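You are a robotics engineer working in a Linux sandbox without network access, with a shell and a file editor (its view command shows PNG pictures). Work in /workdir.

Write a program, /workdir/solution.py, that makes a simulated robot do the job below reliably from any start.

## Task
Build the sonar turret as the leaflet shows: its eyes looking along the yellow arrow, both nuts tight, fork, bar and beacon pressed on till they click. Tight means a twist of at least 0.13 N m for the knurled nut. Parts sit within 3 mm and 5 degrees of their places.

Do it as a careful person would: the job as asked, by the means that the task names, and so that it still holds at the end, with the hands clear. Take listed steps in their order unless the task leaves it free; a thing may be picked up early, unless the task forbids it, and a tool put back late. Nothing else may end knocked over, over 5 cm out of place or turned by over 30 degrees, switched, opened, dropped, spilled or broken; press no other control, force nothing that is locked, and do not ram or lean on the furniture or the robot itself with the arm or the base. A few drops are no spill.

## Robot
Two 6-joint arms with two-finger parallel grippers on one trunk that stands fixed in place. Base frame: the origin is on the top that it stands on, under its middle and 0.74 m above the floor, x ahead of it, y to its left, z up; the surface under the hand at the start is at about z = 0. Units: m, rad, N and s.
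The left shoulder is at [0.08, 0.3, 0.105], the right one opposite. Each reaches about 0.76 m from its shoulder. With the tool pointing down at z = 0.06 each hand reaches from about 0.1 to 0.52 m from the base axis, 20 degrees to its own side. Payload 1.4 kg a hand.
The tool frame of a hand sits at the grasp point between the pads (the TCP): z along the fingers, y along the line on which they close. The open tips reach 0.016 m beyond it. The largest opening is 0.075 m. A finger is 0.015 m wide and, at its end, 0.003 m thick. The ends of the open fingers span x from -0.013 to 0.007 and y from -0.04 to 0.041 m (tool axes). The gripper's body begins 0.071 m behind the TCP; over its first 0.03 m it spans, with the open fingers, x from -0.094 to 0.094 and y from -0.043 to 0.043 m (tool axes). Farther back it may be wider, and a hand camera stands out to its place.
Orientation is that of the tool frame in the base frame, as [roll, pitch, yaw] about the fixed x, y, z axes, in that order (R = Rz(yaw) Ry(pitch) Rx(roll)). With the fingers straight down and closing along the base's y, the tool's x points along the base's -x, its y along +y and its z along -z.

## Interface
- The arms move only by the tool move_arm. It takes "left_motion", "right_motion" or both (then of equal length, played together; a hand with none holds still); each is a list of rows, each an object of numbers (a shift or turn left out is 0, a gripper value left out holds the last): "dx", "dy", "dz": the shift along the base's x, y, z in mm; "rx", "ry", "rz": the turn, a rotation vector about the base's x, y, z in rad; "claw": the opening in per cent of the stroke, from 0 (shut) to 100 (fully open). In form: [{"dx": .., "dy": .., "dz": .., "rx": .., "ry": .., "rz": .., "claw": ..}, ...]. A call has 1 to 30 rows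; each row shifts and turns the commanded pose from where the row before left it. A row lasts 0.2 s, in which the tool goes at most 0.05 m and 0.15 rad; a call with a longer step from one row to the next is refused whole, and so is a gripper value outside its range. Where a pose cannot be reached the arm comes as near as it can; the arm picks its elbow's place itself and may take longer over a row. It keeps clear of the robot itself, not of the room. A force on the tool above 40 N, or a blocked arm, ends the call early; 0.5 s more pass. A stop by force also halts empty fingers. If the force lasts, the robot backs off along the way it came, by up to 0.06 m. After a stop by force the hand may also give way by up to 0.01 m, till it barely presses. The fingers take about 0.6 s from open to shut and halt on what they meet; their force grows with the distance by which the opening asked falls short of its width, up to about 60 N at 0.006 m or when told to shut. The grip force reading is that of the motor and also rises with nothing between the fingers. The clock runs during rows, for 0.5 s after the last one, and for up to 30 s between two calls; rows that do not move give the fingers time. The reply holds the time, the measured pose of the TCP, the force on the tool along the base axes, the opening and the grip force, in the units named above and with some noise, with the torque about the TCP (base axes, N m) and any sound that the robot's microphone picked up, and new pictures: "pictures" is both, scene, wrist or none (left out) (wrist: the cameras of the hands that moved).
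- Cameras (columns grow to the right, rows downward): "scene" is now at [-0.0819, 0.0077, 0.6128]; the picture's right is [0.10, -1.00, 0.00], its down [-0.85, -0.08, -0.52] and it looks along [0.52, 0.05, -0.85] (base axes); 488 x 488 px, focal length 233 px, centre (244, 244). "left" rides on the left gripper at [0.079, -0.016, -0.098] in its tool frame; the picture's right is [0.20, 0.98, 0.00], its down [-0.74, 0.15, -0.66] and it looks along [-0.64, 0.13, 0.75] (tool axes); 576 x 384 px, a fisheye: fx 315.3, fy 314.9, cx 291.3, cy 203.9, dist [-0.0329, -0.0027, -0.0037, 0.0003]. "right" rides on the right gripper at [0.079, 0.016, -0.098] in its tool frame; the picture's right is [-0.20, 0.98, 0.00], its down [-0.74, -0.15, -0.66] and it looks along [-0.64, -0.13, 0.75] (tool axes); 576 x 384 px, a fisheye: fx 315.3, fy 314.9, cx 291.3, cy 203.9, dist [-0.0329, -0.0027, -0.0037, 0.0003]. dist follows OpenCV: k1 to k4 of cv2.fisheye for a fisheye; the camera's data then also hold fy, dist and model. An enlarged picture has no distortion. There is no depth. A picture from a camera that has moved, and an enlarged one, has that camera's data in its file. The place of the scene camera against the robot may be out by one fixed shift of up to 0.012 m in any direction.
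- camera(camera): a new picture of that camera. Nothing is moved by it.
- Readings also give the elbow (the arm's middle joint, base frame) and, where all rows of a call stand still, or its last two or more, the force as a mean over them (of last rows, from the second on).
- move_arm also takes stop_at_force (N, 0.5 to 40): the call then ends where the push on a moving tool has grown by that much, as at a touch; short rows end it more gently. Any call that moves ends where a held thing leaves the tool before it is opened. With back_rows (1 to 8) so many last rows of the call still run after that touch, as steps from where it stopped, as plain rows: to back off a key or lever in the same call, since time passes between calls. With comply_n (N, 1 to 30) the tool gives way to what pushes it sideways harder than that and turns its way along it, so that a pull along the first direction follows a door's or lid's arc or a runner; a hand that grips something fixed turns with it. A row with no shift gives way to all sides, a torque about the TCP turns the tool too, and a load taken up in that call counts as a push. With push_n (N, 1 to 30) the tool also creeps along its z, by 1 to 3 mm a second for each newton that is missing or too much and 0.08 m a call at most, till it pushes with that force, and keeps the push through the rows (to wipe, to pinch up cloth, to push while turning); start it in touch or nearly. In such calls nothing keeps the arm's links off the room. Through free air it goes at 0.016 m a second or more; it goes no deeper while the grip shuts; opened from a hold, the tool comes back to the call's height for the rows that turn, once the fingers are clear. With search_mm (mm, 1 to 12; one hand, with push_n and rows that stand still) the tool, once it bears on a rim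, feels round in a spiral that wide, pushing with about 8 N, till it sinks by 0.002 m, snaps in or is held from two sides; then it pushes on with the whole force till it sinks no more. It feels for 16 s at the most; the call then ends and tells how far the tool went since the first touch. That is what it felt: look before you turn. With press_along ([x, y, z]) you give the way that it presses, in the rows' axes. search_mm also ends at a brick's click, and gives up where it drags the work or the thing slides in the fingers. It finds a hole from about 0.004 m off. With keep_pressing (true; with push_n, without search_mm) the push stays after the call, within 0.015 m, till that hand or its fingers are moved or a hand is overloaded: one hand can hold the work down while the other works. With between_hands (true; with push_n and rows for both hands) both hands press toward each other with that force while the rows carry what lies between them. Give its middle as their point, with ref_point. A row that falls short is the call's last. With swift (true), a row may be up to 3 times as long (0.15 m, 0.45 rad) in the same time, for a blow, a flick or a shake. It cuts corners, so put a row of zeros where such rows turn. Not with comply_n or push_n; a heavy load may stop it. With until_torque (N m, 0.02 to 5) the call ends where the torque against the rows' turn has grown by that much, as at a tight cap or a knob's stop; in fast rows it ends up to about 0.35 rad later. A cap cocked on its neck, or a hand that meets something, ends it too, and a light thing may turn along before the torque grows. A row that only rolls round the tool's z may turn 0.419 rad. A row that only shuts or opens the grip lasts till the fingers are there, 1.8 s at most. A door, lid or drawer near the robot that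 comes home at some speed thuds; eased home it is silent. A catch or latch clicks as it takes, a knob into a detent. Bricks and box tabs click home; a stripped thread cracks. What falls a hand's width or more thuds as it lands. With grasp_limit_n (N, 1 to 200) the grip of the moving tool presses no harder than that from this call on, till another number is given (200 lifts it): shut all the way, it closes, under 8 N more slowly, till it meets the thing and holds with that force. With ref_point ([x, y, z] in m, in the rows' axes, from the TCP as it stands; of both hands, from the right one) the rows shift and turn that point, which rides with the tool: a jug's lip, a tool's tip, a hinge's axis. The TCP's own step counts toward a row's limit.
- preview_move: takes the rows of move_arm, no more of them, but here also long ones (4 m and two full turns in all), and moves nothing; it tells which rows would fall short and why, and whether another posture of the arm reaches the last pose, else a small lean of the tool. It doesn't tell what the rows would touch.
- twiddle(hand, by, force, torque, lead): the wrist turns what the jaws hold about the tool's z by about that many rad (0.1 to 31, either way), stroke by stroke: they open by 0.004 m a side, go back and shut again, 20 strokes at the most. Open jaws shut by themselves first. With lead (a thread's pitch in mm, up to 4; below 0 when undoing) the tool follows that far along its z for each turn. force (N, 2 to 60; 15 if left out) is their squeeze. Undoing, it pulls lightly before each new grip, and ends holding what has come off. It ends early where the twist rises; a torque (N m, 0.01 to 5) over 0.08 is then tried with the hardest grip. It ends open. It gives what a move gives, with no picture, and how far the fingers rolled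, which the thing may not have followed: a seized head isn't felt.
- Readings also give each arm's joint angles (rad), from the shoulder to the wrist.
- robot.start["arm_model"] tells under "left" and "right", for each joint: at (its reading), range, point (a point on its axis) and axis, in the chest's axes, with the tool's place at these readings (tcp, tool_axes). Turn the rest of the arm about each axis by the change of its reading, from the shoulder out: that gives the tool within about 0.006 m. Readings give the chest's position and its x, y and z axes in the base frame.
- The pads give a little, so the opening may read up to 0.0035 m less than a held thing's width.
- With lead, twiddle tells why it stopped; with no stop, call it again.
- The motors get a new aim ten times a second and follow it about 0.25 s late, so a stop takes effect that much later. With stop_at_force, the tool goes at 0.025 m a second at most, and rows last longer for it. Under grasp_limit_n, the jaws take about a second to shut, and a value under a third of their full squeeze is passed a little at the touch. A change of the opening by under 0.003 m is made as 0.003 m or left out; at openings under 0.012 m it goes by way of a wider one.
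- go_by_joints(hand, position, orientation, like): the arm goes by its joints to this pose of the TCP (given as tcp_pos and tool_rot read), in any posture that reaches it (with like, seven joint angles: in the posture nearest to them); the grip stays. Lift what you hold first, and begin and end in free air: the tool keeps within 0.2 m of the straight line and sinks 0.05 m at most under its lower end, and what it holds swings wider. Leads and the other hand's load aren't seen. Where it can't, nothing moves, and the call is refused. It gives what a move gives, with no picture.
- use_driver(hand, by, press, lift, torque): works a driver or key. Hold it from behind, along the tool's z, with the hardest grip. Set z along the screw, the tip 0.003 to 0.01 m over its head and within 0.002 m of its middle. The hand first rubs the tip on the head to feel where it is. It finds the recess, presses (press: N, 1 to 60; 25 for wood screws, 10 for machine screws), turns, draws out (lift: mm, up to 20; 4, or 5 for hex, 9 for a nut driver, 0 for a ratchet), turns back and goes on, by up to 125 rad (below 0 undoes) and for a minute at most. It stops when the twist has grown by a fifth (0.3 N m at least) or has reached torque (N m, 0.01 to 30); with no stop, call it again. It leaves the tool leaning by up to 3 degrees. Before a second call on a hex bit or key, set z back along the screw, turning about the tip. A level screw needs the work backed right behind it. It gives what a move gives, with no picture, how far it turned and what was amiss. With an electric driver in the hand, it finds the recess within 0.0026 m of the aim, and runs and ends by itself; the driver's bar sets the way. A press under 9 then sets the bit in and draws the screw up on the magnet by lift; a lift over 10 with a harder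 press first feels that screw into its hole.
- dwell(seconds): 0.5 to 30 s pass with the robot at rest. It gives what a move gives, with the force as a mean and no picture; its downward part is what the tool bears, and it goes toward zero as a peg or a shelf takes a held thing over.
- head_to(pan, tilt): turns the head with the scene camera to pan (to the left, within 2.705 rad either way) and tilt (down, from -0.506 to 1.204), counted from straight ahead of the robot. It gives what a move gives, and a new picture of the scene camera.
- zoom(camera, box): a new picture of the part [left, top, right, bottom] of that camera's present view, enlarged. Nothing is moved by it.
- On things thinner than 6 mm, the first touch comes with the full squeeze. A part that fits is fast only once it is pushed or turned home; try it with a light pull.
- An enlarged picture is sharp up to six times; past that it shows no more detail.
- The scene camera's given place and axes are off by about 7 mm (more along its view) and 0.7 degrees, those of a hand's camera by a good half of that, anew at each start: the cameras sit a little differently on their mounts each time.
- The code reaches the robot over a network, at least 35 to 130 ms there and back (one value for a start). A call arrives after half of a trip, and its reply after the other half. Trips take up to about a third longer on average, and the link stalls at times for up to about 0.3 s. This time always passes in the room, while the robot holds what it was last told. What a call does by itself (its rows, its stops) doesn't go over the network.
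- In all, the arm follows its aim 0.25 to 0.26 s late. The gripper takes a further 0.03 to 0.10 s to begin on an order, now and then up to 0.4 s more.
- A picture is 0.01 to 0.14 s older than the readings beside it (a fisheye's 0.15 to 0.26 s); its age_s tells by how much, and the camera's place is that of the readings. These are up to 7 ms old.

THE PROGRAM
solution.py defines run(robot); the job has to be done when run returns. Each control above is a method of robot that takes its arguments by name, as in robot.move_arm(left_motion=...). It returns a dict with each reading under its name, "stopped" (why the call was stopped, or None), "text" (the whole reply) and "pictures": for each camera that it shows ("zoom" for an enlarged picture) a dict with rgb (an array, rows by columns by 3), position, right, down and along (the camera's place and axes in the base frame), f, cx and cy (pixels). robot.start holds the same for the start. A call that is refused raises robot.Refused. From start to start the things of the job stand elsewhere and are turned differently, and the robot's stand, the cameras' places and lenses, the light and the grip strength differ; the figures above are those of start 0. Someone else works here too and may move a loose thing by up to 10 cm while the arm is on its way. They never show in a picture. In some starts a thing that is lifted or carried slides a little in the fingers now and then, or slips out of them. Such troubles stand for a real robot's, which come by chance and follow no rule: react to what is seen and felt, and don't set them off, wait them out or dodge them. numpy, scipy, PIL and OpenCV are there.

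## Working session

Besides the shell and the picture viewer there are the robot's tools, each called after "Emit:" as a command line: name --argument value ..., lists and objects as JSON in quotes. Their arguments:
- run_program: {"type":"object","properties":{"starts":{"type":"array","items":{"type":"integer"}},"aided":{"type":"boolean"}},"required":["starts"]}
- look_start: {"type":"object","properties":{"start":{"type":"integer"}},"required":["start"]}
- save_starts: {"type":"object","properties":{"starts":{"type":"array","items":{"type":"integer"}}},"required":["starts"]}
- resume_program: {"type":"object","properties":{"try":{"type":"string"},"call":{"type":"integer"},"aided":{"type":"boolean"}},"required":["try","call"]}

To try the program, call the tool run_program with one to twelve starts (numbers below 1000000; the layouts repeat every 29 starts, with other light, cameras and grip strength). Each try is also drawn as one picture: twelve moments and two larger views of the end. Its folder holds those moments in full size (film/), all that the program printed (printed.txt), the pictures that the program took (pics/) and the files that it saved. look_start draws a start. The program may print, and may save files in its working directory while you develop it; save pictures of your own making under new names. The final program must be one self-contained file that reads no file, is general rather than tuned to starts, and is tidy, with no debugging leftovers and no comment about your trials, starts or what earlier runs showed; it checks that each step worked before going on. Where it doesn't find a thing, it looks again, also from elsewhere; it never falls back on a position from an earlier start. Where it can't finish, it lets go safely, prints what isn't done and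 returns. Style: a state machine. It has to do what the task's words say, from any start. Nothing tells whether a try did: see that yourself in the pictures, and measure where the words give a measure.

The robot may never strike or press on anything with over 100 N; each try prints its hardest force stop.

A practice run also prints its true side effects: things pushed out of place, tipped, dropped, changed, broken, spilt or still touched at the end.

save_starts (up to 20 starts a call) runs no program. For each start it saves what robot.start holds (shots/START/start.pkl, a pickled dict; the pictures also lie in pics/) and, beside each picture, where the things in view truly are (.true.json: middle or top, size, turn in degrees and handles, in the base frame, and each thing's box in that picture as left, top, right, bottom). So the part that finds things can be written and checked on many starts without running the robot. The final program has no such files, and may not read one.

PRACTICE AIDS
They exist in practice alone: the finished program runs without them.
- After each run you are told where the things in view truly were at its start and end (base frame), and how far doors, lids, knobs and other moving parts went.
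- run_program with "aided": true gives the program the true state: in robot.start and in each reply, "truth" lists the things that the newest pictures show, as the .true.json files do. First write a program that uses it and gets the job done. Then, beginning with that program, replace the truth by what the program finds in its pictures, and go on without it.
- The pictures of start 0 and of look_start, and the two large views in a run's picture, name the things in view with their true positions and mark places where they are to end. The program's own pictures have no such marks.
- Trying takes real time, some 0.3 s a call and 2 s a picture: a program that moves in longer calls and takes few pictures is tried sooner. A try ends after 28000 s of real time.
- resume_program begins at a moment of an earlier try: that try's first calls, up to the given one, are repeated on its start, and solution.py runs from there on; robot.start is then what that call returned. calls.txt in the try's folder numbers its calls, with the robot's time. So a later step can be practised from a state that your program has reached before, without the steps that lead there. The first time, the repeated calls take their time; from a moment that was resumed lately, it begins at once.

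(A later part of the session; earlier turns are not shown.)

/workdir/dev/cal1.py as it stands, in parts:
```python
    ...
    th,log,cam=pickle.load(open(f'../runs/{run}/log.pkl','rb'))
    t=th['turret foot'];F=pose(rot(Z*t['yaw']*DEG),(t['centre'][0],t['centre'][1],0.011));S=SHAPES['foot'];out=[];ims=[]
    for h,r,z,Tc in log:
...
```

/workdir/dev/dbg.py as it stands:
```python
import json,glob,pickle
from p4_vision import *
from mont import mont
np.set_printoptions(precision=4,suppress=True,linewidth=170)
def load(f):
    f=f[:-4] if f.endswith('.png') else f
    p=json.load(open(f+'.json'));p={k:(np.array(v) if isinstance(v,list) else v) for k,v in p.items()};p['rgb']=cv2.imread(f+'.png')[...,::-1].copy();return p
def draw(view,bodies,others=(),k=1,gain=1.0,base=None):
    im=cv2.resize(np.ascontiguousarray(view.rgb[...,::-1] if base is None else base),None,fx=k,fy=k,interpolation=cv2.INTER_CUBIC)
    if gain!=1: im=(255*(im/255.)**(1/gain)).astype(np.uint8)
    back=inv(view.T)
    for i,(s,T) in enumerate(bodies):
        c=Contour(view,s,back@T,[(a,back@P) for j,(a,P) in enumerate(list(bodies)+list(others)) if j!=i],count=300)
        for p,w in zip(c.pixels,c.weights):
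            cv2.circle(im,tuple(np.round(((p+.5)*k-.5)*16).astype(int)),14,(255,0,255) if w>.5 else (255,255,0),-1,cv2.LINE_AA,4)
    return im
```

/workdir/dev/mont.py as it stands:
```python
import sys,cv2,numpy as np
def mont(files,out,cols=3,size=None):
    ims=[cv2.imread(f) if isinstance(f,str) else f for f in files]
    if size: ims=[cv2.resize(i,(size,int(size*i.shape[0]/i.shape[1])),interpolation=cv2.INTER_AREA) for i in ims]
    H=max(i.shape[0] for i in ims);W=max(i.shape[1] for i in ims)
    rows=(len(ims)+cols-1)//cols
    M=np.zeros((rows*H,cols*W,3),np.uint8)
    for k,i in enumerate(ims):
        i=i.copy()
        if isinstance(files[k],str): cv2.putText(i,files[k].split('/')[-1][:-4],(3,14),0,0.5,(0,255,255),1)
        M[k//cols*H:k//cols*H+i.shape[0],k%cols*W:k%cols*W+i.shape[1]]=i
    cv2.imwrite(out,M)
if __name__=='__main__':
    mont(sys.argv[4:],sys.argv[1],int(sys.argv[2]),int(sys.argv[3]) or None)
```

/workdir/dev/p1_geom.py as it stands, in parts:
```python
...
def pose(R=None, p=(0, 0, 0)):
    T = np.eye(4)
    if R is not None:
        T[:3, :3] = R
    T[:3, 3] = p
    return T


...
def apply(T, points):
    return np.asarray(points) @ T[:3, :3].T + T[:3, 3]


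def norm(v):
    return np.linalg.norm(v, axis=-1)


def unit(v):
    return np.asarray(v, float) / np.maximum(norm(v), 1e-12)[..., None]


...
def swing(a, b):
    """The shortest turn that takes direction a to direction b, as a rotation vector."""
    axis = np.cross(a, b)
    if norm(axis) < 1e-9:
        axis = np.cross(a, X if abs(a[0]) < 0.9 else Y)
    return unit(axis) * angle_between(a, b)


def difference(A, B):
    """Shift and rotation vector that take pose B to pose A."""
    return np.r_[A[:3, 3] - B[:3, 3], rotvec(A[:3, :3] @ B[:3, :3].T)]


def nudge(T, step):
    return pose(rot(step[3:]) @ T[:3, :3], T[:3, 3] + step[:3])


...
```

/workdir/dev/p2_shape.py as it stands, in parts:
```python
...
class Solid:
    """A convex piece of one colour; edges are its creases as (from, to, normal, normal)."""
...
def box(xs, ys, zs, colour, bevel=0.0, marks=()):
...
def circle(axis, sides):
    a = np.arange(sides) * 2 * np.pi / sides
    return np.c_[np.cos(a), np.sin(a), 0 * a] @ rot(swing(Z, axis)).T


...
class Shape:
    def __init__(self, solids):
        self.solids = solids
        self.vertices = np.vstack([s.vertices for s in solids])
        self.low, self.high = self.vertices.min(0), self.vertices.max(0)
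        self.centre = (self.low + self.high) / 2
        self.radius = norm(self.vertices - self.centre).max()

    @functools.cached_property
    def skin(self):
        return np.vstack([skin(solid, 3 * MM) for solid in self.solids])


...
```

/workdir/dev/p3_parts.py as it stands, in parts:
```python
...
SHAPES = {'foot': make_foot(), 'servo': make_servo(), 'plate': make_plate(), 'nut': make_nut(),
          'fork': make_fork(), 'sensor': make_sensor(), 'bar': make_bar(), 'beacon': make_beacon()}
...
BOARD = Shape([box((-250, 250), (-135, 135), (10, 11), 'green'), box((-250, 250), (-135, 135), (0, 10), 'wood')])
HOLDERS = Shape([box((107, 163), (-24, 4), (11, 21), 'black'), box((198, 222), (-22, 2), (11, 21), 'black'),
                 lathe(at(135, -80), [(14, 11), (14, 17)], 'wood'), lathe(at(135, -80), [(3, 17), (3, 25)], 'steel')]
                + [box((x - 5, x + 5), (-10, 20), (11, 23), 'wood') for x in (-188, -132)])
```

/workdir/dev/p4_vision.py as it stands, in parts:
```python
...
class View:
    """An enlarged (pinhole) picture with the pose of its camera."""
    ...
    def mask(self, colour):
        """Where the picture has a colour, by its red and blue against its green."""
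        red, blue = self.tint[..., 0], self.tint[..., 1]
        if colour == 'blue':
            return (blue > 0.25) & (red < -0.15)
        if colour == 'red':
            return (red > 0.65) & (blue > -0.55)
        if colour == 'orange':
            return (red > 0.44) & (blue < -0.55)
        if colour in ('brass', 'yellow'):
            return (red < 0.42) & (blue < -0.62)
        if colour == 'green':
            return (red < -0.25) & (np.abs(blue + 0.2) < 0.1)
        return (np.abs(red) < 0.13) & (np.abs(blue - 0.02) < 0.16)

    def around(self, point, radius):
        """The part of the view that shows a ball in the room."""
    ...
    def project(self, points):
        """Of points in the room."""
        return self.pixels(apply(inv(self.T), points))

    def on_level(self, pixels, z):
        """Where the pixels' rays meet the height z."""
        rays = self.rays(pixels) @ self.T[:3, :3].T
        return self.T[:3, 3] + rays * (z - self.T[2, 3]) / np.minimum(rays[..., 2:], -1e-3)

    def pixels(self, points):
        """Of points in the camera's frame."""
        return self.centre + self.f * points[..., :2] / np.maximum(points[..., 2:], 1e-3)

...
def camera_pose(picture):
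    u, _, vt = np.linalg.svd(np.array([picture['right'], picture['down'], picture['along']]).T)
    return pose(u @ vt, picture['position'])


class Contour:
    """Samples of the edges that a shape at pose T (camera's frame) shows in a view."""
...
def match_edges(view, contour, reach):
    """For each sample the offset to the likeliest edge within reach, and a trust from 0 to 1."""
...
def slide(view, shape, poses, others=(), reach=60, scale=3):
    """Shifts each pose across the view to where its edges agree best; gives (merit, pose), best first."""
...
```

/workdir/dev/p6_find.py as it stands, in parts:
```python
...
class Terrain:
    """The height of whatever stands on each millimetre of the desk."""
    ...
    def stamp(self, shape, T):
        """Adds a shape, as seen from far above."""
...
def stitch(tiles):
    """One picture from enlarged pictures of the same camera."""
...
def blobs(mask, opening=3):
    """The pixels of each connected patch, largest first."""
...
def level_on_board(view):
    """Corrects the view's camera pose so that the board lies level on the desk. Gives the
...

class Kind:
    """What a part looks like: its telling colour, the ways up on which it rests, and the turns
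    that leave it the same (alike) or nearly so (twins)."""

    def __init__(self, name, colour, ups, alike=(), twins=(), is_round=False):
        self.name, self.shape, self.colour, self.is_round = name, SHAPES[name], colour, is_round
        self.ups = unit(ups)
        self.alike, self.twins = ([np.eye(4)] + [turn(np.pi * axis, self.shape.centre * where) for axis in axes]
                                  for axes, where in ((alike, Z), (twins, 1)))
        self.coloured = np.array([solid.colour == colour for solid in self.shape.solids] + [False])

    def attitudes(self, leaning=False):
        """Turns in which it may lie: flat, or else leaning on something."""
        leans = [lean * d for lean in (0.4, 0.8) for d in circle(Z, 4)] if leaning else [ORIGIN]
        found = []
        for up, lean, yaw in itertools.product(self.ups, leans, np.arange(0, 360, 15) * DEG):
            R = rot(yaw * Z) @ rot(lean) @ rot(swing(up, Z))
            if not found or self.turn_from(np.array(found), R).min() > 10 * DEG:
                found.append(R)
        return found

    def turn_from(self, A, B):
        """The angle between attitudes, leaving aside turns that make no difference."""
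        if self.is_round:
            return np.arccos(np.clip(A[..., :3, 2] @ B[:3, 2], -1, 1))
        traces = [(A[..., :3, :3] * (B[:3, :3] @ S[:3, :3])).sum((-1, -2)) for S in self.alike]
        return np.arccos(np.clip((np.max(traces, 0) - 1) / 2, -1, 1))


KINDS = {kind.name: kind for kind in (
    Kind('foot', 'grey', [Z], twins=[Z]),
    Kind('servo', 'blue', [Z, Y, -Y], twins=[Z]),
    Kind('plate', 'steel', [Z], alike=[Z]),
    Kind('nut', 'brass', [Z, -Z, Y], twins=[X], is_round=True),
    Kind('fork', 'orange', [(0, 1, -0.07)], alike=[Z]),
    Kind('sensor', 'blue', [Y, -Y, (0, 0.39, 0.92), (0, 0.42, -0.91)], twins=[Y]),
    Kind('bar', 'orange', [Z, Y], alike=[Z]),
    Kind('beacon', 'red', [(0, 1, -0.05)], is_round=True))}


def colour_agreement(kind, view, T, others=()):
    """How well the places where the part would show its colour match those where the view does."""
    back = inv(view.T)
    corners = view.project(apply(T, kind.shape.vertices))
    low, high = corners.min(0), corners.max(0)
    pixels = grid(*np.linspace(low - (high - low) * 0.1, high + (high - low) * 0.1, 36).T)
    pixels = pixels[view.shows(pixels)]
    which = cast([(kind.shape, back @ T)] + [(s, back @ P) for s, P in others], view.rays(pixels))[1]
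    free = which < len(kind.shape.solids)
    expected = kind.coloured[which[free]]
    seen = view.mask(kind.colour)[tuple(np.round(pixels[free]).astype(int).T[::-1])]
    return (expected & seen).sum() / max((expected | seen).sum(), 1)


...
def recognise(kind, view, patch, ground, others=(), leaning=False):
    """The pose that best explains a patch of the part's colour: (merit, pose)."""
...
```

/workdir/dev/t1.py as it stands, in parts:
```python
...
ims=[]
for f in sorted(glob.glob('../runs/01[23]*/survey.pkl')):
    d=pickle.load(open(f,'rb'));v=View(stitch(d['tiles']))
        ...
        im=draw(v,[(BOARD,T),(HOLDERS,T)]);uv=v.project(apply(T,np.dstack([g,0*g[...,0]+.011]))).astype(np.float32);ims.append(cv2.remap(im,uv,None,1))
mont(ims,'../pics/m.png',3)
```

View /workdir/pics/m.png

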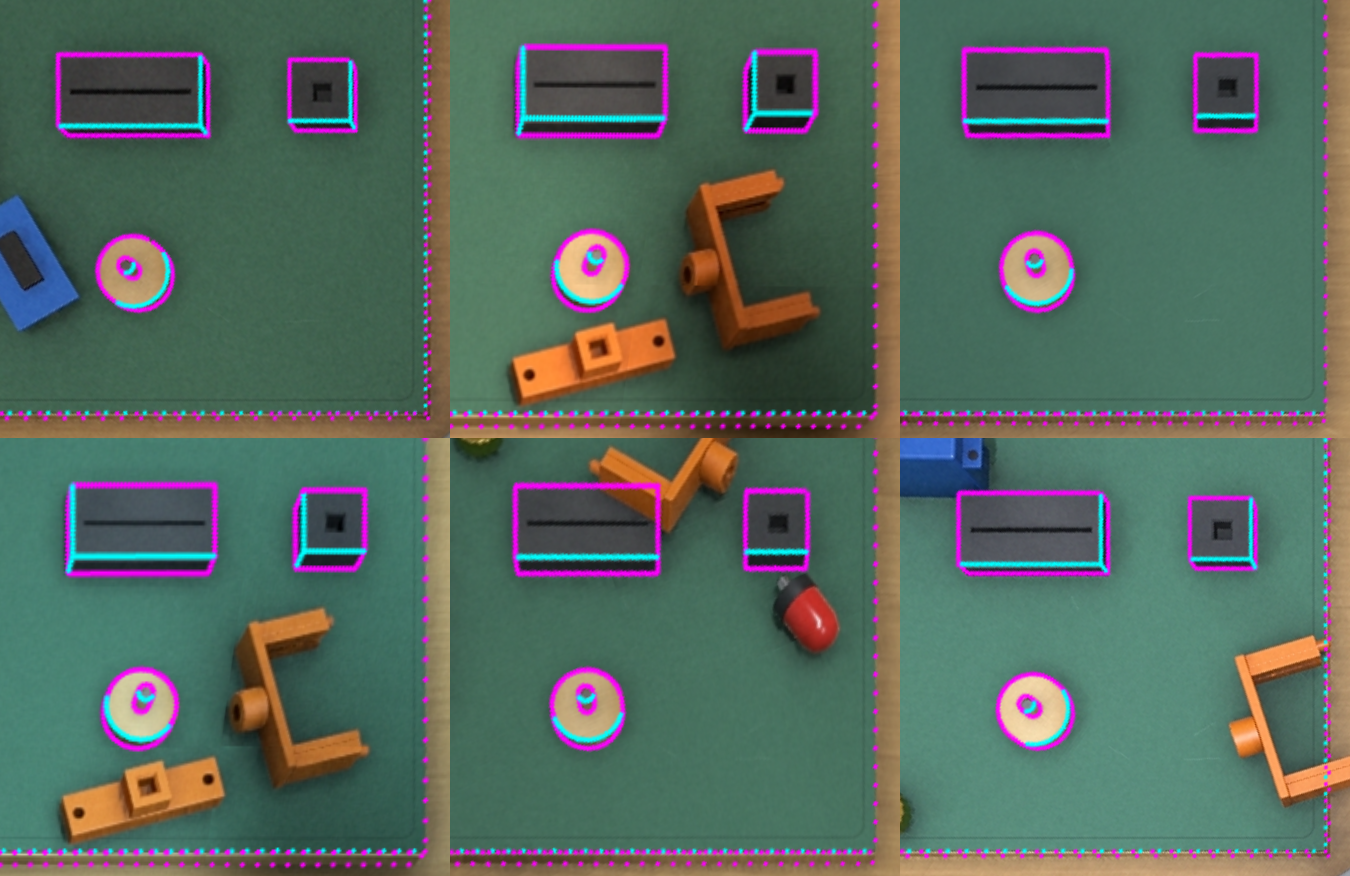

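```bash
cd /workdir/dev; python3 - <<'E'
s=open('p6_find.py').read()
s=s.replace('''    """What a part looks like: its telling colour, the ways up on which it rests, and the turns
    that leave it the same (alike) or nearly so (twins)."""

    def __init__(self, name, colour, ups, alike=(), twins=(), is_round=False):
        self.name, self.shape, self.colour, self.is_round = name, SHAPES[name], colour, is_round
        self.ups = unit(ups)''','''    """What a part looks like: its telling colour and how much of it shows (mm²), the ways up on
    which it rests, and the half turns that leave it the same (alike) or nearly so (twins)."""

    def __init__(self, name, colour, area, ups, alike=(), twins=(), is_round=False):
        self.name, self.shape, self.colour, self.is_round = name, SHAPES[name], colour, is_round
        self.area, self.ups = area * MM ** 2, unit(ups)''')
for a,b in (("'foot', 'grey', ","'foot', 'grey', 12000, "),("'servo', 'blue', ","'servo', 'blue', 1700, "),("'plate', 'steel', ","'plate', 'steel', 2700, "),("'nut', 'brass', ","'nut', 'brass', 350, "),("'fork', 'orange', ","'fork', 'orange', 1200, "),("'sensor', 'blue', ","'sensor', 'blue', 800, "),("'bar', 'orange', ","'bar', 'orange', 1100, "),("'beacon', 'red', ","'beacon', 'red', 280, ")):
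    s=s.replace(a,b)
s=s.replace('''def colour_agreement(''','''def silhouettes(view, bodies, border=2):
    mask = np.zeros(view.size[::-1], np.uint8)
    for shape, T in bodies:
        for solid in shape.solids:
            seen = apply(inv(view.T) @ T, solid.vertices)
            if seen[:, 2].min() > 0.02:
                cv2.fillConvexPoly(mask, cv2.convexHull(view.pixels(seen).astype(np.int32)), 1)
    return cv2.dilate(mask, np.ones((2 * border + 1,) * 2)) > 0


def colour_agreement(''')
s+='''

def detect(view, names, ground, known, allowed):
    """Finds the named parts among what the known bodies leave unexplained, at places that
    allowed(point) accepts. Gives (name, pose, merit) for those that it finds."""
    names, known, found = list(names), list(known), []
    for colour in ('grey', 'steel', 'blue', 'orange', 'red', 'brass'):
        tried = {}
        while kinds := {KINDS[name] for name in names if KINDS[name].colour == colour}:
            mask = view.mask(colour) & ~silhouettes(view, known)
            for patch in blobs(mask, int(view.f / 50) if colour == 'grey' else 3):
                spot = view.on_level(patch.mean(0), 0.02)
                area = len(patch) * (apply(inv(view.T), spot)[2] / view.f) ** 2
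                near = [(s, P) for s, P in known if norm(apply(P, s.centre) - spot) < s.radius + 0.05]
                for kind in kinds:
                    key = kind.name, len(patch), *patch[0]
                    if key not in tried and allowed(spot) and 0.15 < area / kind.area < 2.4:
                        tried[key] = recognise(kind, view, patch, ground, near), (kind, view, patch, ground, near)
            if max((merit for (merit, _), _ in tried.values()), default=1) < SURE:
                for key, (flat, case) in tried.items():
                    if case:
                        tried[key] = max(flat, recognise(*case, leaning=True), key=lambda r: r[0]), None
            best = max(tried, key=lambda key: tried[key][0][0], default=None)
            if best is None or tried[best][0][0] < PLAUSIBLE:
                break
            merit, T = tried[best][0]
            names.remove(best[0])
            found.append((best[0], T, merit))
            known.append((SHAPES[best[0]], T))
            tried = {key: tried[key] for key in tried if key[1:] != best[1:] and key[0] in names}
    return found
'''
s=s.replace('''class Kind:''','''SURE, PLAUSIBLE = 0.72, 0.5


class Kind:''')
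s=s.replace("    def attitudes(self, leaning=False):","    @functools.cache\n    def attitudes(self, leaning):")
open('p6_find.py','w').write(s)
E
cat > tdet.py <<'E'
from dbg import *
from p6_find import *
import time,sys
NM={'turret foot':'foot','blue pan servo':'servo','clamp plate':'plate','knurled nut':'nut','sensor fork':'fork','sonar sensor':'sensor','top bar':'bar','red beacon':'beacon'}
ims=[]
for f in sorted(glob.glob('../runs/'+(sys.argv[1] if len(sys.argv)>1 else '01[23]*')+'/survey.pkl')):
    d=pickle.load(open(f,'rb'));v=View(stitch(d['tiles']))
    B=[t for t in d['start']['truth'] if 'board' in t['name']][0];TB=pose(rot(Z*B['yaw']*DEG),B['centre'][:2]+[0])
    t0=time.time();T,sh=level_on_board(v);v.T=TB@inv(T)@v.T
    g=Terrain();g.stamp(BOARD,TB);g.stamp(HOLDERS,TB)
    def allowed(p):
        x,y,_=apply(inv(TB),p);return abs(x)<.37 and -.28<y<(.15 if abs(x)<.24 else .25)
    res=detect(v,list(NM.values())+['nut'],g,[(HOLDERS,TB)],allowed)
    line=f'{f[8:19]} {time.time()-t0:.0f}s n={len(res)} '
    tr=d['start']['truth']+d['truth']
    for n,T,m in res:
        c=apply(T,SHAPES[n].centre);t=min([t for t in tr if NM.get(t['name'])==n],key=lambda t:norm(c-t['centre']))
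        tilt=np.arccos(T[2,2])/DEG;yaw=np.arctan2(T[1,0],T[0,0])/DEG;per=180 if n in('plate','bar','fork') else 360
        dy=0 if KINDS[n].is_round else (yaw-t['yaw']+per/2)%per-per/2
        e=norm(c-t['centre'])*1e3
        line+=f'{n[:3]} {m:.2f}'+(f' [{e:.0f}mm {tilt-t["tilt"]:.0f} {dy:.0f}]' if e>2.5 or abs(tilt-t['tilt'])>5 or abs(dy)>4 else '')+' | '
        if m<.65 or e>2.5 or abs(tilt-t['tilt'])>8 or abs(dy)>6:
            w=v.around(c,SHAPES[n].radius+.004);ims.append(cv2.resize(draw(w,[(SHAPES[n],T)],k=4),(220,220),interpolation=cv2.INTER_AREA));cv2.putText(ims[-1],f'{f[17:19]} {n} {m:.2f}',(3,14),0,.5,(0,255,255))
    print(line,flush=True)
if ims:mont(ims[:42],'../pics/m.png',7)
E
export OMP_NUM_THREADS=1; python3 tdet.py
```

```text
012_start0/ 4s n=9 foo 0.79 [3mm 0 -0] | pla 0.84 | sen 0.93 | ser 0.86 | bar 0.92 | for 0.89 | bea 0.89 | nut 0.89 | nut 0.85 | 
012_start2/ 3s n=9 foo 0.80 | pla 0.82 | ser 0.83 | sen 0.83 | bar 0.87 | for 0.83 | bea 0.89 | nut 0.87 | nut 0.87 | 
012_start7/ 3s n=7 foo 0.74 [3mm 0 0] | pla 0.82 | sen 0.94 | bar 0.91 | for 0.74 [1mm 5 1] | bea 0.95 | nut 0.91 | 
013_start31 3s n=9 foo 0.79 | pla 0.81 | sen 0.84 | ser 0.81 | bar 0.88 | for 0.81 | bea 0.87 | nut 0.84 [1mm 6 0] | nut 0.80 [1mm 6 0] | 
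013_start32 4s n=9 foo 0.78 [3mm 0 -0] | pla 0.80 | ser 0.83 [3mm 1 1] | sen 0.75 | bar 0.89 | for 0.72 [3mm -0 -2] | bea 0.92 | nut 0.83 [1mm 6 0] | nut 0.80 [5mm -90 0] | 
013_start33 6s n=9 foo 0.79 | pla 0.85 | ser 0.91 | sen 0.88 | bar 0.92 | for 0.67 [8mm 1 -2] | bea 0.90 | nut 0.91 | nut 0.85 | 
013_start34 3s n=9 foo 0.80 [3mm 0 0] | pla 0.85 | sen 0.95 | ser 0.90 | bar 0.84 | for 0.80 [3mm -6 -2] | bea 0.93 | nut 0.88 | nut 0.84 | 
013_start35 5s n=9 foo 0.68 [4mm 4 0] | pla 0.84 | sen 0.89 | ser 0.85 | bar 0.91 | for 0.84 | bea 0.83 | nut 0.88 | nut 0.87 | 
013_start36 3s n=8 foo 0.73 [3mm 0 0] | pla 0.53 [20mm 20 14] | sen 0.94 | ser 0.80 | bar 0.91 | for 0.81 | bea 0.95 | nut 0.88 [0mm 5 0] | 
013_start38 4s n=9 foo 0.70 [3mm 1 -0] | pla 0.83 | sen 0.90 | ser 0.90 | bar 0.91 | for 0.85 | bea 0.89 | nut 0.87 | nut 0.87 | 
013_start44 3s n=9 foo 0.77 [3mm 0 -0] | pla 0.85 | sen 0.83 | ser 0.82 | bar 0.91 | for 0.89 | bea 0.87 | nut 0.85 [1mm 5 0] | nut 0.85 | 
013_start48 5s n=9 foo 0.78 [3mm 0 0] | pla 0.55 [30mm 20 -14] | sen 0.97 | ser 0.59 [8mm 69 138] | bar 0.92 | for 0.84 | bea 0.88 | nut 0.85 | nut 0.84 [1mm 5 0] | 
013_start49 4s n=9 foo 0.80 [3mm 0 -0] | pla 0.54 [19mm 25 -12] | sen 0.93 | ser 0.87 | bar 0.90 | for 0.54 [9mm 15 -1] | bea 0.92 | nut 0.88 | nut 0.74 [3mm -25 0] | 
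013_start50 4s n=9 foo 0.65 [5mm -3 3] | pla 0.88 | sen 0.86 | ser 0.82 | bar 0.87 | for 0.80 | bea 0.92 | nut 0.89 | nut 0.88 [1mm 6 0] | 
013_start54 3s n=9 foo 0.76 [3mm 0 0] | pla 0.85 | ser 0.85 | sen 0.83 | bar 0.90 | for 0.90 | bea 0.88 | nut 0.89 [2mm -178 0] | nut 0.86 | 
```

View /workdir/pics/m.png

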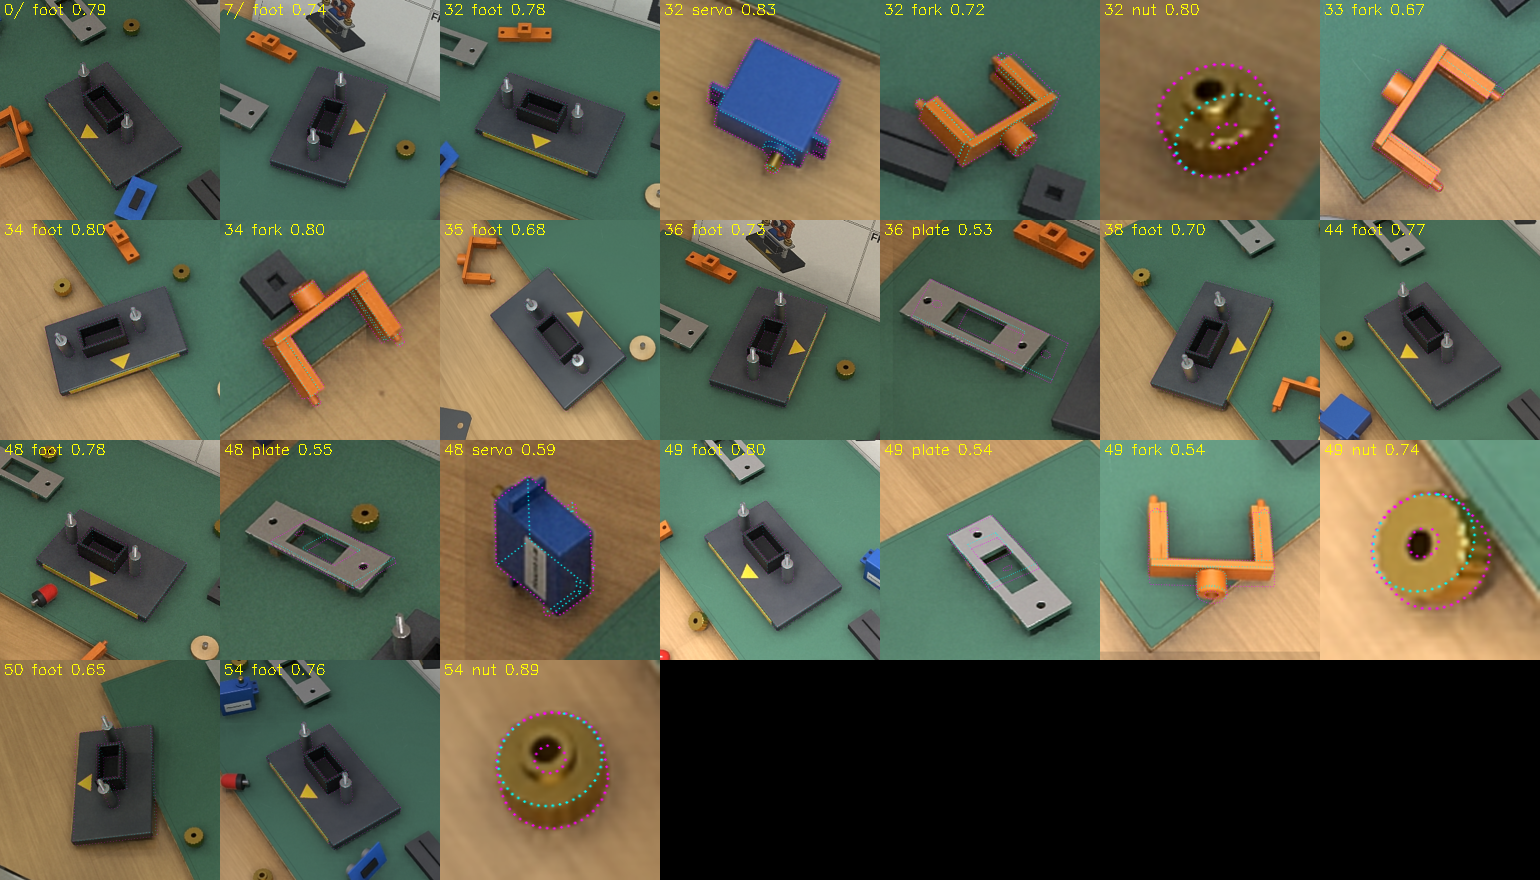

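```bash
cd /workdir/dev; cat > t1.py <<'E'
from dbg import *
from p6_find import *
from scipy.spatial import Delaunay
for n,s in SHAPES.items():
    vol=np.array([ConvexHull(x.vertices).volume for x in s.solids]);com=vol@np.array([x.centre for x in s.solids])/vol.sum()
    H=ConvexHull(s.vertices);out=[]
    for e in H.equations:
        if any(e[:3]@o[0]<-0.995 for o in out):continue
        V=s.vertices[np.abs(s.vertices@e[:3]+e[3])<1.5e-4];R=rot(swing(e[:3],Z));F=ConvexHull((V@R.T)[:,:2]);h=-(com@e[:3]+e[3])
        d=-(F.equations[:,:2]@(R@com)[:2]+F.equations[:,2]).max()
        if np.arctan2(d,h)>9*DEG:out.append((-e[:3],np.arctan2(d,h)/DEG))
    print(n,(com*1e3).round(1),[(u.round(2).tolist(),int(a)) for u,a in out][:12])
for f,nm in (('013_start49','sensor fork'),('013_start33','sensor fork'),('012_start7','blue pan servo')):
    d=pickle.load(open(f'../runs/{f}/survey.pkl','rb'));v=View(stitch(d['tiles']))
    B=[t for t in d['start']['truth'] if 'board' in t['name']][0];TB=pose(rot(Z*B['yaw']*DEG),B['centre'][:2]+[0])
    T,sh=level_on_board(v);v.T=TB@inv(T)@v.T
    c=[t for t in d['start']['truth'] if t['name']==nm][0]['centre'];w=v.around(np.array(c),.04);print(v.project(np.array(c)),v.size)
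    if 'fork' in nm:
        ok,lab,cen=cv2.kmeans(np.dstack([w.tint,w.rgb[...,0]/255.]).reshape(-1,3).astype(np.float32),6,None,(3,30,.001),3,2);print(cen.round(2).tolist(),np.bincount(lab[:,0]))
E
python3 t1.py
```

```text
foot [-1.2 -0.3  7.3] [([0.94, -0.0, -0.35], 14), ([-0.78, -0.0, -0.63], 9), ([-0.0, 0.0, 1.0], 79), ([0.0, 0.76, -0.65], 38), ([0.0, -0.76, -0.65], 37)]
servo [ 0.2  0.  19.4] [([-0.77, -0.0, -0.64], 10), ([0.34, 0.0, -0.94], 12), ([-0.96, -0.0, 0.27], 20), ([0.96, -0.0, 0.27], 20), ([-0.0, 1.0, 0.0], 57), ([0.0, -1.0, 0.0], 57), ([0.0, 0.0, 1.0], 24)]
plate [0. 0. 2.] [([0.0, 0.0, 1.0], 83), ([0.0, 0.0, -1.0], 83)]
nut [0.  0.  7.3] [([-0.0, 0.0, -1.0], 63), ([-0.0, -0.0, 1.0], 32)]
fork [-0.  -0.  19.1] [([1.0, 0.0, 0.0], 12), ([-1.0, 0.0, 0.0], 12), ([0.0, 1.0, -0.07], 42), ([-0.0, -1.0, -0.07], 42), ([0.0, -0.0, 1.0], 18)]
sensor [-0.  -4.3 13.2] [([-0.0, 0.39, 0.92], 22), ([0.0, 0.45, -0.89], 20), ([-0.0, -1.0, -0.0], 27), ([0.0, 1.0, -0.0], 42)]
bar [0.  0.  5.5] [([0.0, -1.0, 0.0], 13), ([-0.0, 0.0, -1.0], 35), ([0.0, 0.0, 1.0], 53), ([0.0, 1.0, 0.0], 13)]
beacon [ 0.   0.  17.1] []
[867.107 870.825] [1447 1447]
[[-0.3499999940395355, -0.20000000298023224, 0.38999998569488525], [0.23000000417232513, -0.3499999940395355, 0.8700000047683716], [0.38999998569488525, -0.6899999976158142, 0.9800000190734863], [-0.05000000074505806, -0.17000000178813934, 0.3400000035762787], [0.6000000238418579, -0.8700000047683716, 0.7599999904632568], [0.2199999988079071, -0.36000001430511475, 0.6700000166893005]] [18269  6288  2212  1502  1094  3035]
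[833.9284 846.2962] [1444 1444]
[[-0.20000000298023224, -0.18000000715255737, 0.2800000011920929], [0.23000000417232513, -0.33000001311302185, 0.5699999928474426], [0.23999999463558197, -0.36000001430511475, 0.7599999904632568], [0.49000000953674316, -0.5899999737739563, 0.9700000286102295], [-0.36000001430511475, -0.20000000298023224, 0.33000001311302185], [0.5699999928474426, -0.7599999904632568, 0.5899999737739563]] [ 2997  4477  7914  2364 15070   850]
[417.2486 416.8815] [1442 1441]
```

```bash
cd /workdir/dev; python3 - <<'E'
s=open('p6_find.py').read()
s=s.replace("1700, [Z, Y, -Y]","1700, [Z, Y, -Y, (0.96, 0, 0.27), (-0.96, 0, 0.27)]").replace("1100, [Z, Y]","1100, [Z, -Z, Y]").replace("[(0, 1, -0.07)]","[(0, 1, -0.07), Z]").replace("(0, 0.42, -0.91)","(0, 0.45, -0.89)")
open('p6_find.py','w').write(s)
s=open('p4_vision.py').read()
s=s.replace('''        if colour == 'orange':
            return (red > 0.44) & (blue < -0.55)
        if colour in ('brass', 'yellow'):
            return (red < 0.42) & (blue < -0.62)
''','''        if colour in ('orange', 'brass'):
            reddish = red > np.where(self.rgb[..., 0] > 240, 0.3, 0.43)
            return reddish & (blue < -0.5) if colour == 'orange' else ~reddish & (blue < -0.62)
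''')
open('p4_vision.py','w').write(s)
s=open('p3_parts.py').read()
s=s.replace(''''steel')]
                + [box((x - 5, x + 5), (-10, 20), (11, 23), 'wood') for x in (-188, -132)])''',''''steel')])
RISERS = Shape([box((x - 5, x + 5), (-10, 20), (11, 23), 'wood') for x in (-188, -132)])''')
open('p3_parts.py','w').write(s)
E
sed -i 's/g.stamp(HOLDERS,TB)/g.stamp(HOLDERS,TB);g.stamp(RISERS,TB)/' tdet.py
cat > t1.py <<'E'
from dbg import *
ims=[]
for f in sorted(glob.glob('../runs/013*/survey.pkl'))[:2]:
    d=pickle.load(open(f,'rb'))
    for h,w,T,z in d['fingers'][:3]:
        im=(255*(z['rgb'][...,::-1]/255.)**.6).astype(np.uint8).copy();K=inv(T)@camera_pose(z);v=View(z,K)
        for s in (-1,1):
            for x,zz in ((7,16),(-4.5,16),(7,0),(7,-20),(7,-40),(-41,-21)):
                cv2.circle(im,tuple(v.project(np.array([x*MM,s*w/2,zz*MM])).astype(int)),2,(0,0,255),-1)
        ims.append(im);print(h,w,z['f'],K[:3].round(4).ravel())
mont(ims,'../pics/m.png',3,520)
E
export OMP_NUM_THREADS=1; python3 t1.py;  cp ../pics/m.png ../pics/m1.png; python3 tdet.py '013*' | grep -o '[0-9]* [0-9]*s n=[0-9]\|[a-z]* 0.[0-9]* \[[^]]*\]' | grep -v '^foo' | tr '\n' ';'
```

```text
left 0.075 563.7 [ 0.2003 -0.7404 -0.6416  0.0792  0.9797  0.1516  0.131  -0.016   0.0003 -0.6548  0.7558 -0.0972]
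left 0.0339 563.7 [ 0.2014 -0.7394 -0.6424  0.0792  0.9795  0.1519  0.1323 -0.0156 -0.0003 -0.6559  0.7548 -0.0968]
right 0.075 563.7 [-0.2029 -0.7389 -0.6426  0.0783  0.9792 -0.1537 -0.1325  0.0165 -0.0008 -0.6561  0.7547 -0.0975]
left 0.075 563.7 [ 0.2026 -0.739  -0.6425  0.0792  0.9793  0.1533  0.1326 -0.0174  0.0005 -0.6561  0.7547 -0.0975]
left 0.0335 563.7 [ 0.2023 -0.7386 -0.643   0.0794  0.9793  0.1521  0.1334 -0.0174 -0.0007 -0.6567  0.7541 -0.0973]
right 0.075 563.7 [-0.2032 -0.7382 -0.6432  0.0786  0.9791 -0.1534 -0.1332  0.0155 -0.0004 -0.6569  0.754  -0.0977]
31 3s n=9;nut 0.84 [1mm 6 0];nut 0.80 [1mm 6 0];32 4s n=9;ser 0.83 [3mm 1 1];nut 0.83 [1mm 6 0];nut 0.81 [5mm -90 0];33 3s n=9;34 3s n=9;for 0.80 [3mm -6 -2];35 5s n=9;36 3s n=8;nut 0.88 [0mm 5 0];38 5s n=9;44 3s n=9;nut 0.85 [1mm 5 0];48 4s n=9;nut 0.84 [1mm 5 0];49 3s n=9;nut 0.75 [3mm -25 0];50 4s n=9;nut 0.88 [1mm 6 0];54 3s n=9;nut 0.90 [2mm -178 0];
```

View /workdir/pics/m1.png

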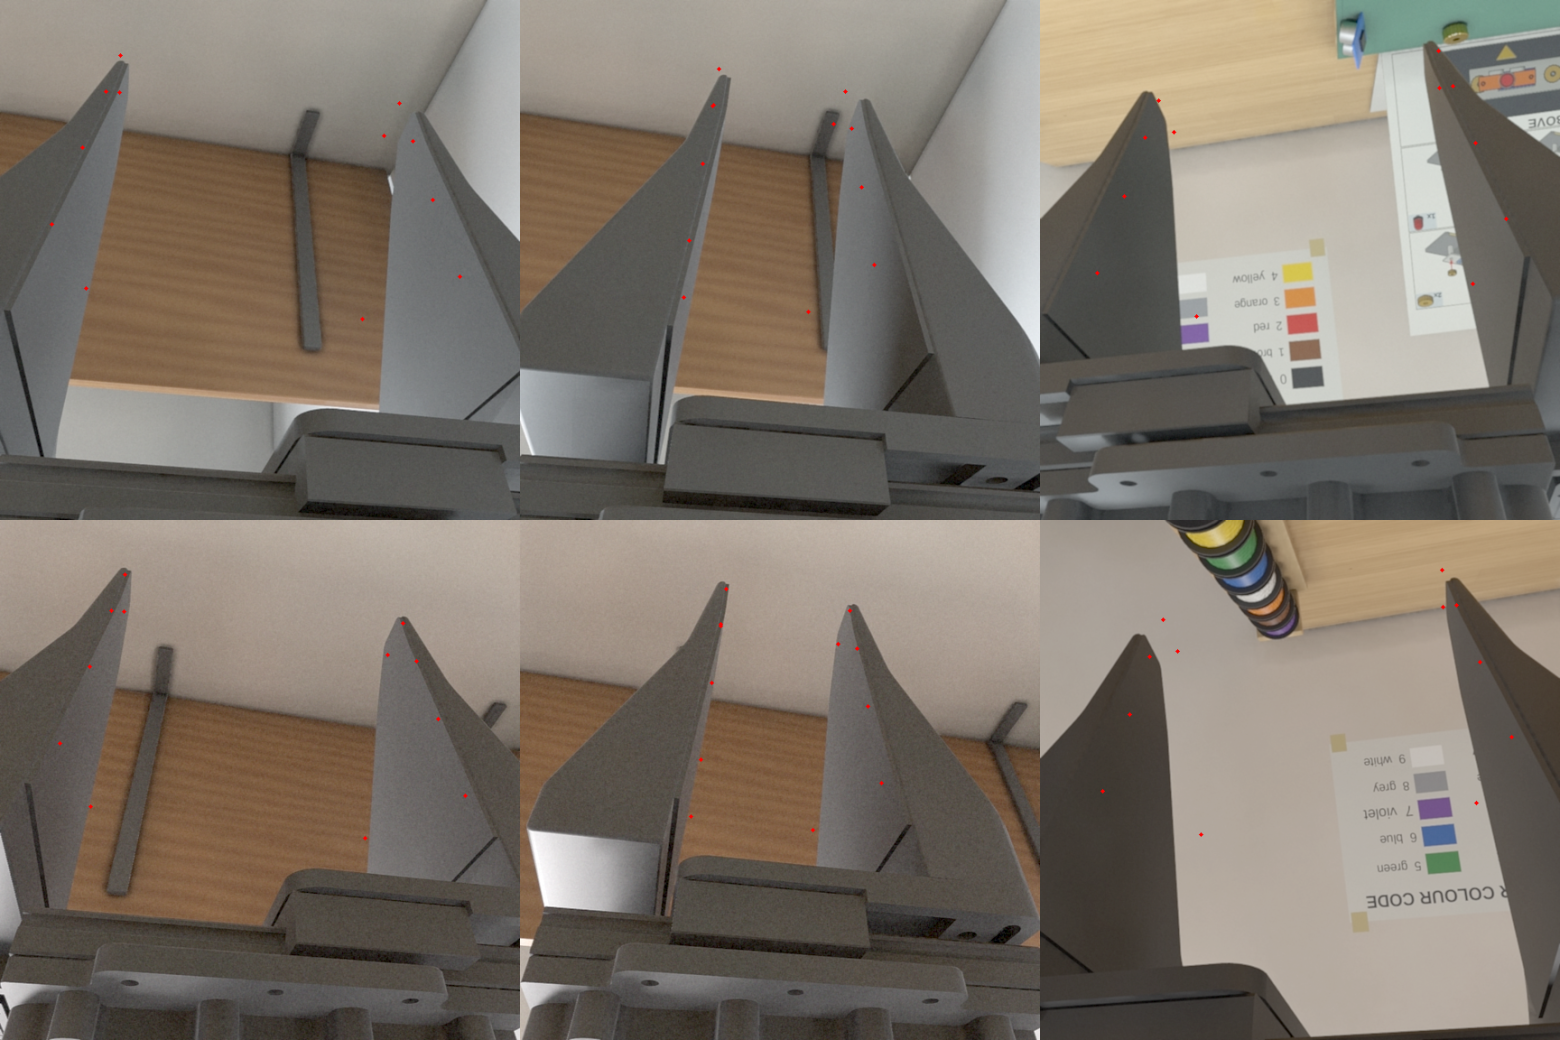

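```bash
cd /workdir/dev; cat > fing.py <<'E'
from dbg import *
from scipy.spatial import cKDTree
names='xb t0 z1 x1 t1 xb1 g1 x2 t2 xb2 g2 g0 r'.split()
P=np.array([-4.5,2.0,-2,7,5,-23,0.3,7,19,-58,1.5,0,.5])
def hand(p,w):
    xb,t0,z1,x1,t1,xb1,g1,x2,t2,xb2,g2,g0,r=p
    def sec(z,xf,xb,g,t,s):return [(xf,s*(w/2+g),z),(xf,s*(w/2+t),z),(xb,s*(w/2+g),z),(xb,s*(w/2+g+1.5),z)]
    S=[]
    for s in(-1,1):
        a,b,c=sec(16,7,xb,g0,t0,s),sec(z1,x1,xb1,g1,t1,s),sec(-36,x2,xb2,g2,t2,s)
        S+=[Solid(a+b,'black'),Solid(b+c,'black')]
    return Shape(S)
data=[]
for f in sorted(glob.glob('../runs/01[23]*/survey.pkl')):
    d=pickle.load(open(f,'rb'))
    for h in('left','right'):
        K=d['K'][h];u,_,vt=np.linalg.svd(K[:3,:3]);K=pose(u@vt,K[:3,3])
        data.append(dict(h=h,v=[(w*1e3,View(z,K)) for hh,w,T,z in d['fingers'] if hh==h],T=np.eye(4)))
def targets(e,reach):
    out=[]
    for w,v in e['v']:
        c=Contour(v,hand(P,w),inv(v.T)@e['T']);o,t=match_edges(v,c,reach);k=(t>.6)&(c.weights>.5)&(c.points[:,2]>-.024)
        out.append((c.pixels+o[:,None]*c.across)[k])
    return out
def resid(e,p,T,tg):
    r=[]
    for (w,v),t in zip(e['v'],tg):
        c=Contour(v,hand(p,w),inv(v.T)@T,count=600);k=c.weights>.5;i=cKDTree(c.pixels[k]).query(t)[1]
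        n=c.across[k][i];mid=np.where(c.points[k][i][:,1:2]>0,*[v.project(apply(T,np.array([-.006,s*(w/2+3)*MM,-.005]))) for s in(1,-1)])
        r.append(((t-c.pixels[k][i])*n).sum(1)*np.sign(((c.pixels[k][i]-mid)*n).sum(1)))
    return np.concatenate(r)
for e in data:
    w,v=e['v'][0];e['T']=slide(v,hand(P,w),[np.eye(4)],reach=50)[0][1]
free=list(range(12))
for it,reach in enumerate((14,10,6,4,3,3,3)):
    Hp=np.diag(1/np.array([2,1,4,1,2,3,1,2,4,5,2,1.])**2);gp=np.zeros(12);rs=[];keep=[]
    for e in data:
        tg=targets(e,reach);r=resid(e,P,e['T'],tg);rs.append(np.median(abs(r)))
        Jk=np.array([(resid(e,P,nudge(e['T'],d),tg)-r)/d.sum() for d in np.diag([1e-4]*3+[1e-3]*3)]).T
        Jp=np.array([(resid(e,P+.1*np.eye(13)[k],e['T'],tg)-r)/.1 for k in free]).T if it>=2 else np.zeros((len(r),12))
        w=1/(1+(r/(.25*reach))**2)**2/4*(abs(Jp).max(1)<15)*(abs(Jk[:,:3]).max(1)<15e3)
        S=np.diag(1/np.array([.005]*3+[.007]*3)**2);A=np.linalg.inv(Jk.T@(w[:,None]*Jk)+S);b=-Jk.T@(w*r)-S@difference(e['T'],np.eye(4));C=Jk.T@(w[:,None]*Jp)
        Hp+=Jp.T@(w[:,None]*Jp)-C.T@A@C;gp+=-Jp.T@(w*r)-C.T@A@b;keep.append((A,b,C))
    dp=np.linalg.solve(Hp,gp);P[:12]+=dp
    for e,(A,b,C) in zip(data,keep):e['T']=nudge(e['T'],A@(b-C@dp))
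    print(it,np.median(rs).round(2),np.max(rs).round(2),dict(zip(names,P.round(2).tolist())),flush=True)
for h in('left','right'):
    D=np.array([difference(e['T'],np.eye(4)) for e in data if e['h']==h])*[1e3,1e3,1e3,57.3,57.3,57.3];print(h,D.mean(0),D.std(0))
print(np.sqrt(np.diag(keep[0][0]))*[1e3,1e3,1e3,57.3,57.3,57.3])
mont([draw(v,[(hand(P,w),e['T'])],gain=1.6)[:400] for e in data[6:9] for w,v in e['v']],'../pics/m.png',3,520)
E
export OMP_NUM_THREADS=1; time python3 fing.py
```

```text
0 2.8 4.81 {'xb': -4.5, 't0': 2.0, 'z1': -2.0, 'x1': 7.0, 't1': 5.0, 'xb1': -23.0, 'g1': 0.3, 'x2': 7.0, 't2': 19.0, 'xb2': -58.0, 'g2': 1.5, 'g0': 0.0, 'r': 0.5}
1 1.9 3.31 {'xb': -4.5, 't0': 2.0, 'z1': -2.0, 'x1': 7.0, 't1': 5.0, 'xb1': -23.0, 'g1': 0.3, 'x2': 7.0, 't2': 19.0, 'xb2': -58.0, 'g2': 1.5, 'g0': 0.0, 'r': 0.5}
2 1.59 2.99 {'xb': -4.99, 't0': 2.34, 'z1': -2.53, 'x1': 6.99, 't1': 5.15, 'xb1': -22.75, 'g1': 0.27, 'x2': 6.4, 't2': 18.81, 'xb2': -57.46, 'g2': 2.0, 'g0': -0.09, 'r': 0.5}
3 1.07 1.94 {'xb': -4.91, 't0': 2.56, 'z1': -2.91, 'x1': 6.92, 't1': 5.3, 'xb1': -22.6, 'g1': 0.24, 'x2': 6.23, 't2': 18.62, 'xb2': -57.1, 'g2': 2.34, 'g0': -0.11, 'r': 0.5}
4 0.83 1.41 {'xb': -4.86, 't0': 2.66, 'z1': -3.1, 'x1': 6.85, 't1': 5.4, 'xb1': -22.53, 'g1': 0.24, 'x2': 6.19, 't2': 18.49, 'xb2': -56.95, 'g2': 2.53, 'g0': -0.13, 'r': 0.5}
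5 0.74 1.26 {'xb': -4.8, 't0': 2.73, 'z1': -3.33, 'x1': 6.8, 't1': 5.49, 'xb1': -22.51, 'g1': 0.23, 'x2': 6.2, 't2': 18.33, 'xb2': -56.73, 'g2': 2.69, 'g0': -0.14, 'r': 0.5}
6 0.68 1.19 {'xb': -4.83, 't0': 2.77, 'z1': -3.46, 'x1': 6.73, 't1': 5.56, 'xb1': -22.48, 'g1': 0.22, 'x2': 6.16, 't2': 18.26, 'xb2': -56.62, 'g2': 2.84, 'g0': -0.15, 'r': 0.5}
left [-0.5324 -0.2921 -0.1633  0.0057 -0.0328 -0.1528] [2.1219 2.1334 2.5365 0.187  0.1983 0.1384]
right [-0.2241 -1.0638 -1.4947 -0.0696 -0.0535  0.0548] [2.2224 3.077  2.1616 0.1772 0.1335 0.1647]
[0.1153 0.0804 0.2463 0.1488 0.1564 0.1637]
real	0m20.815s
user	0m19.861s
sys	0m0.609s
```

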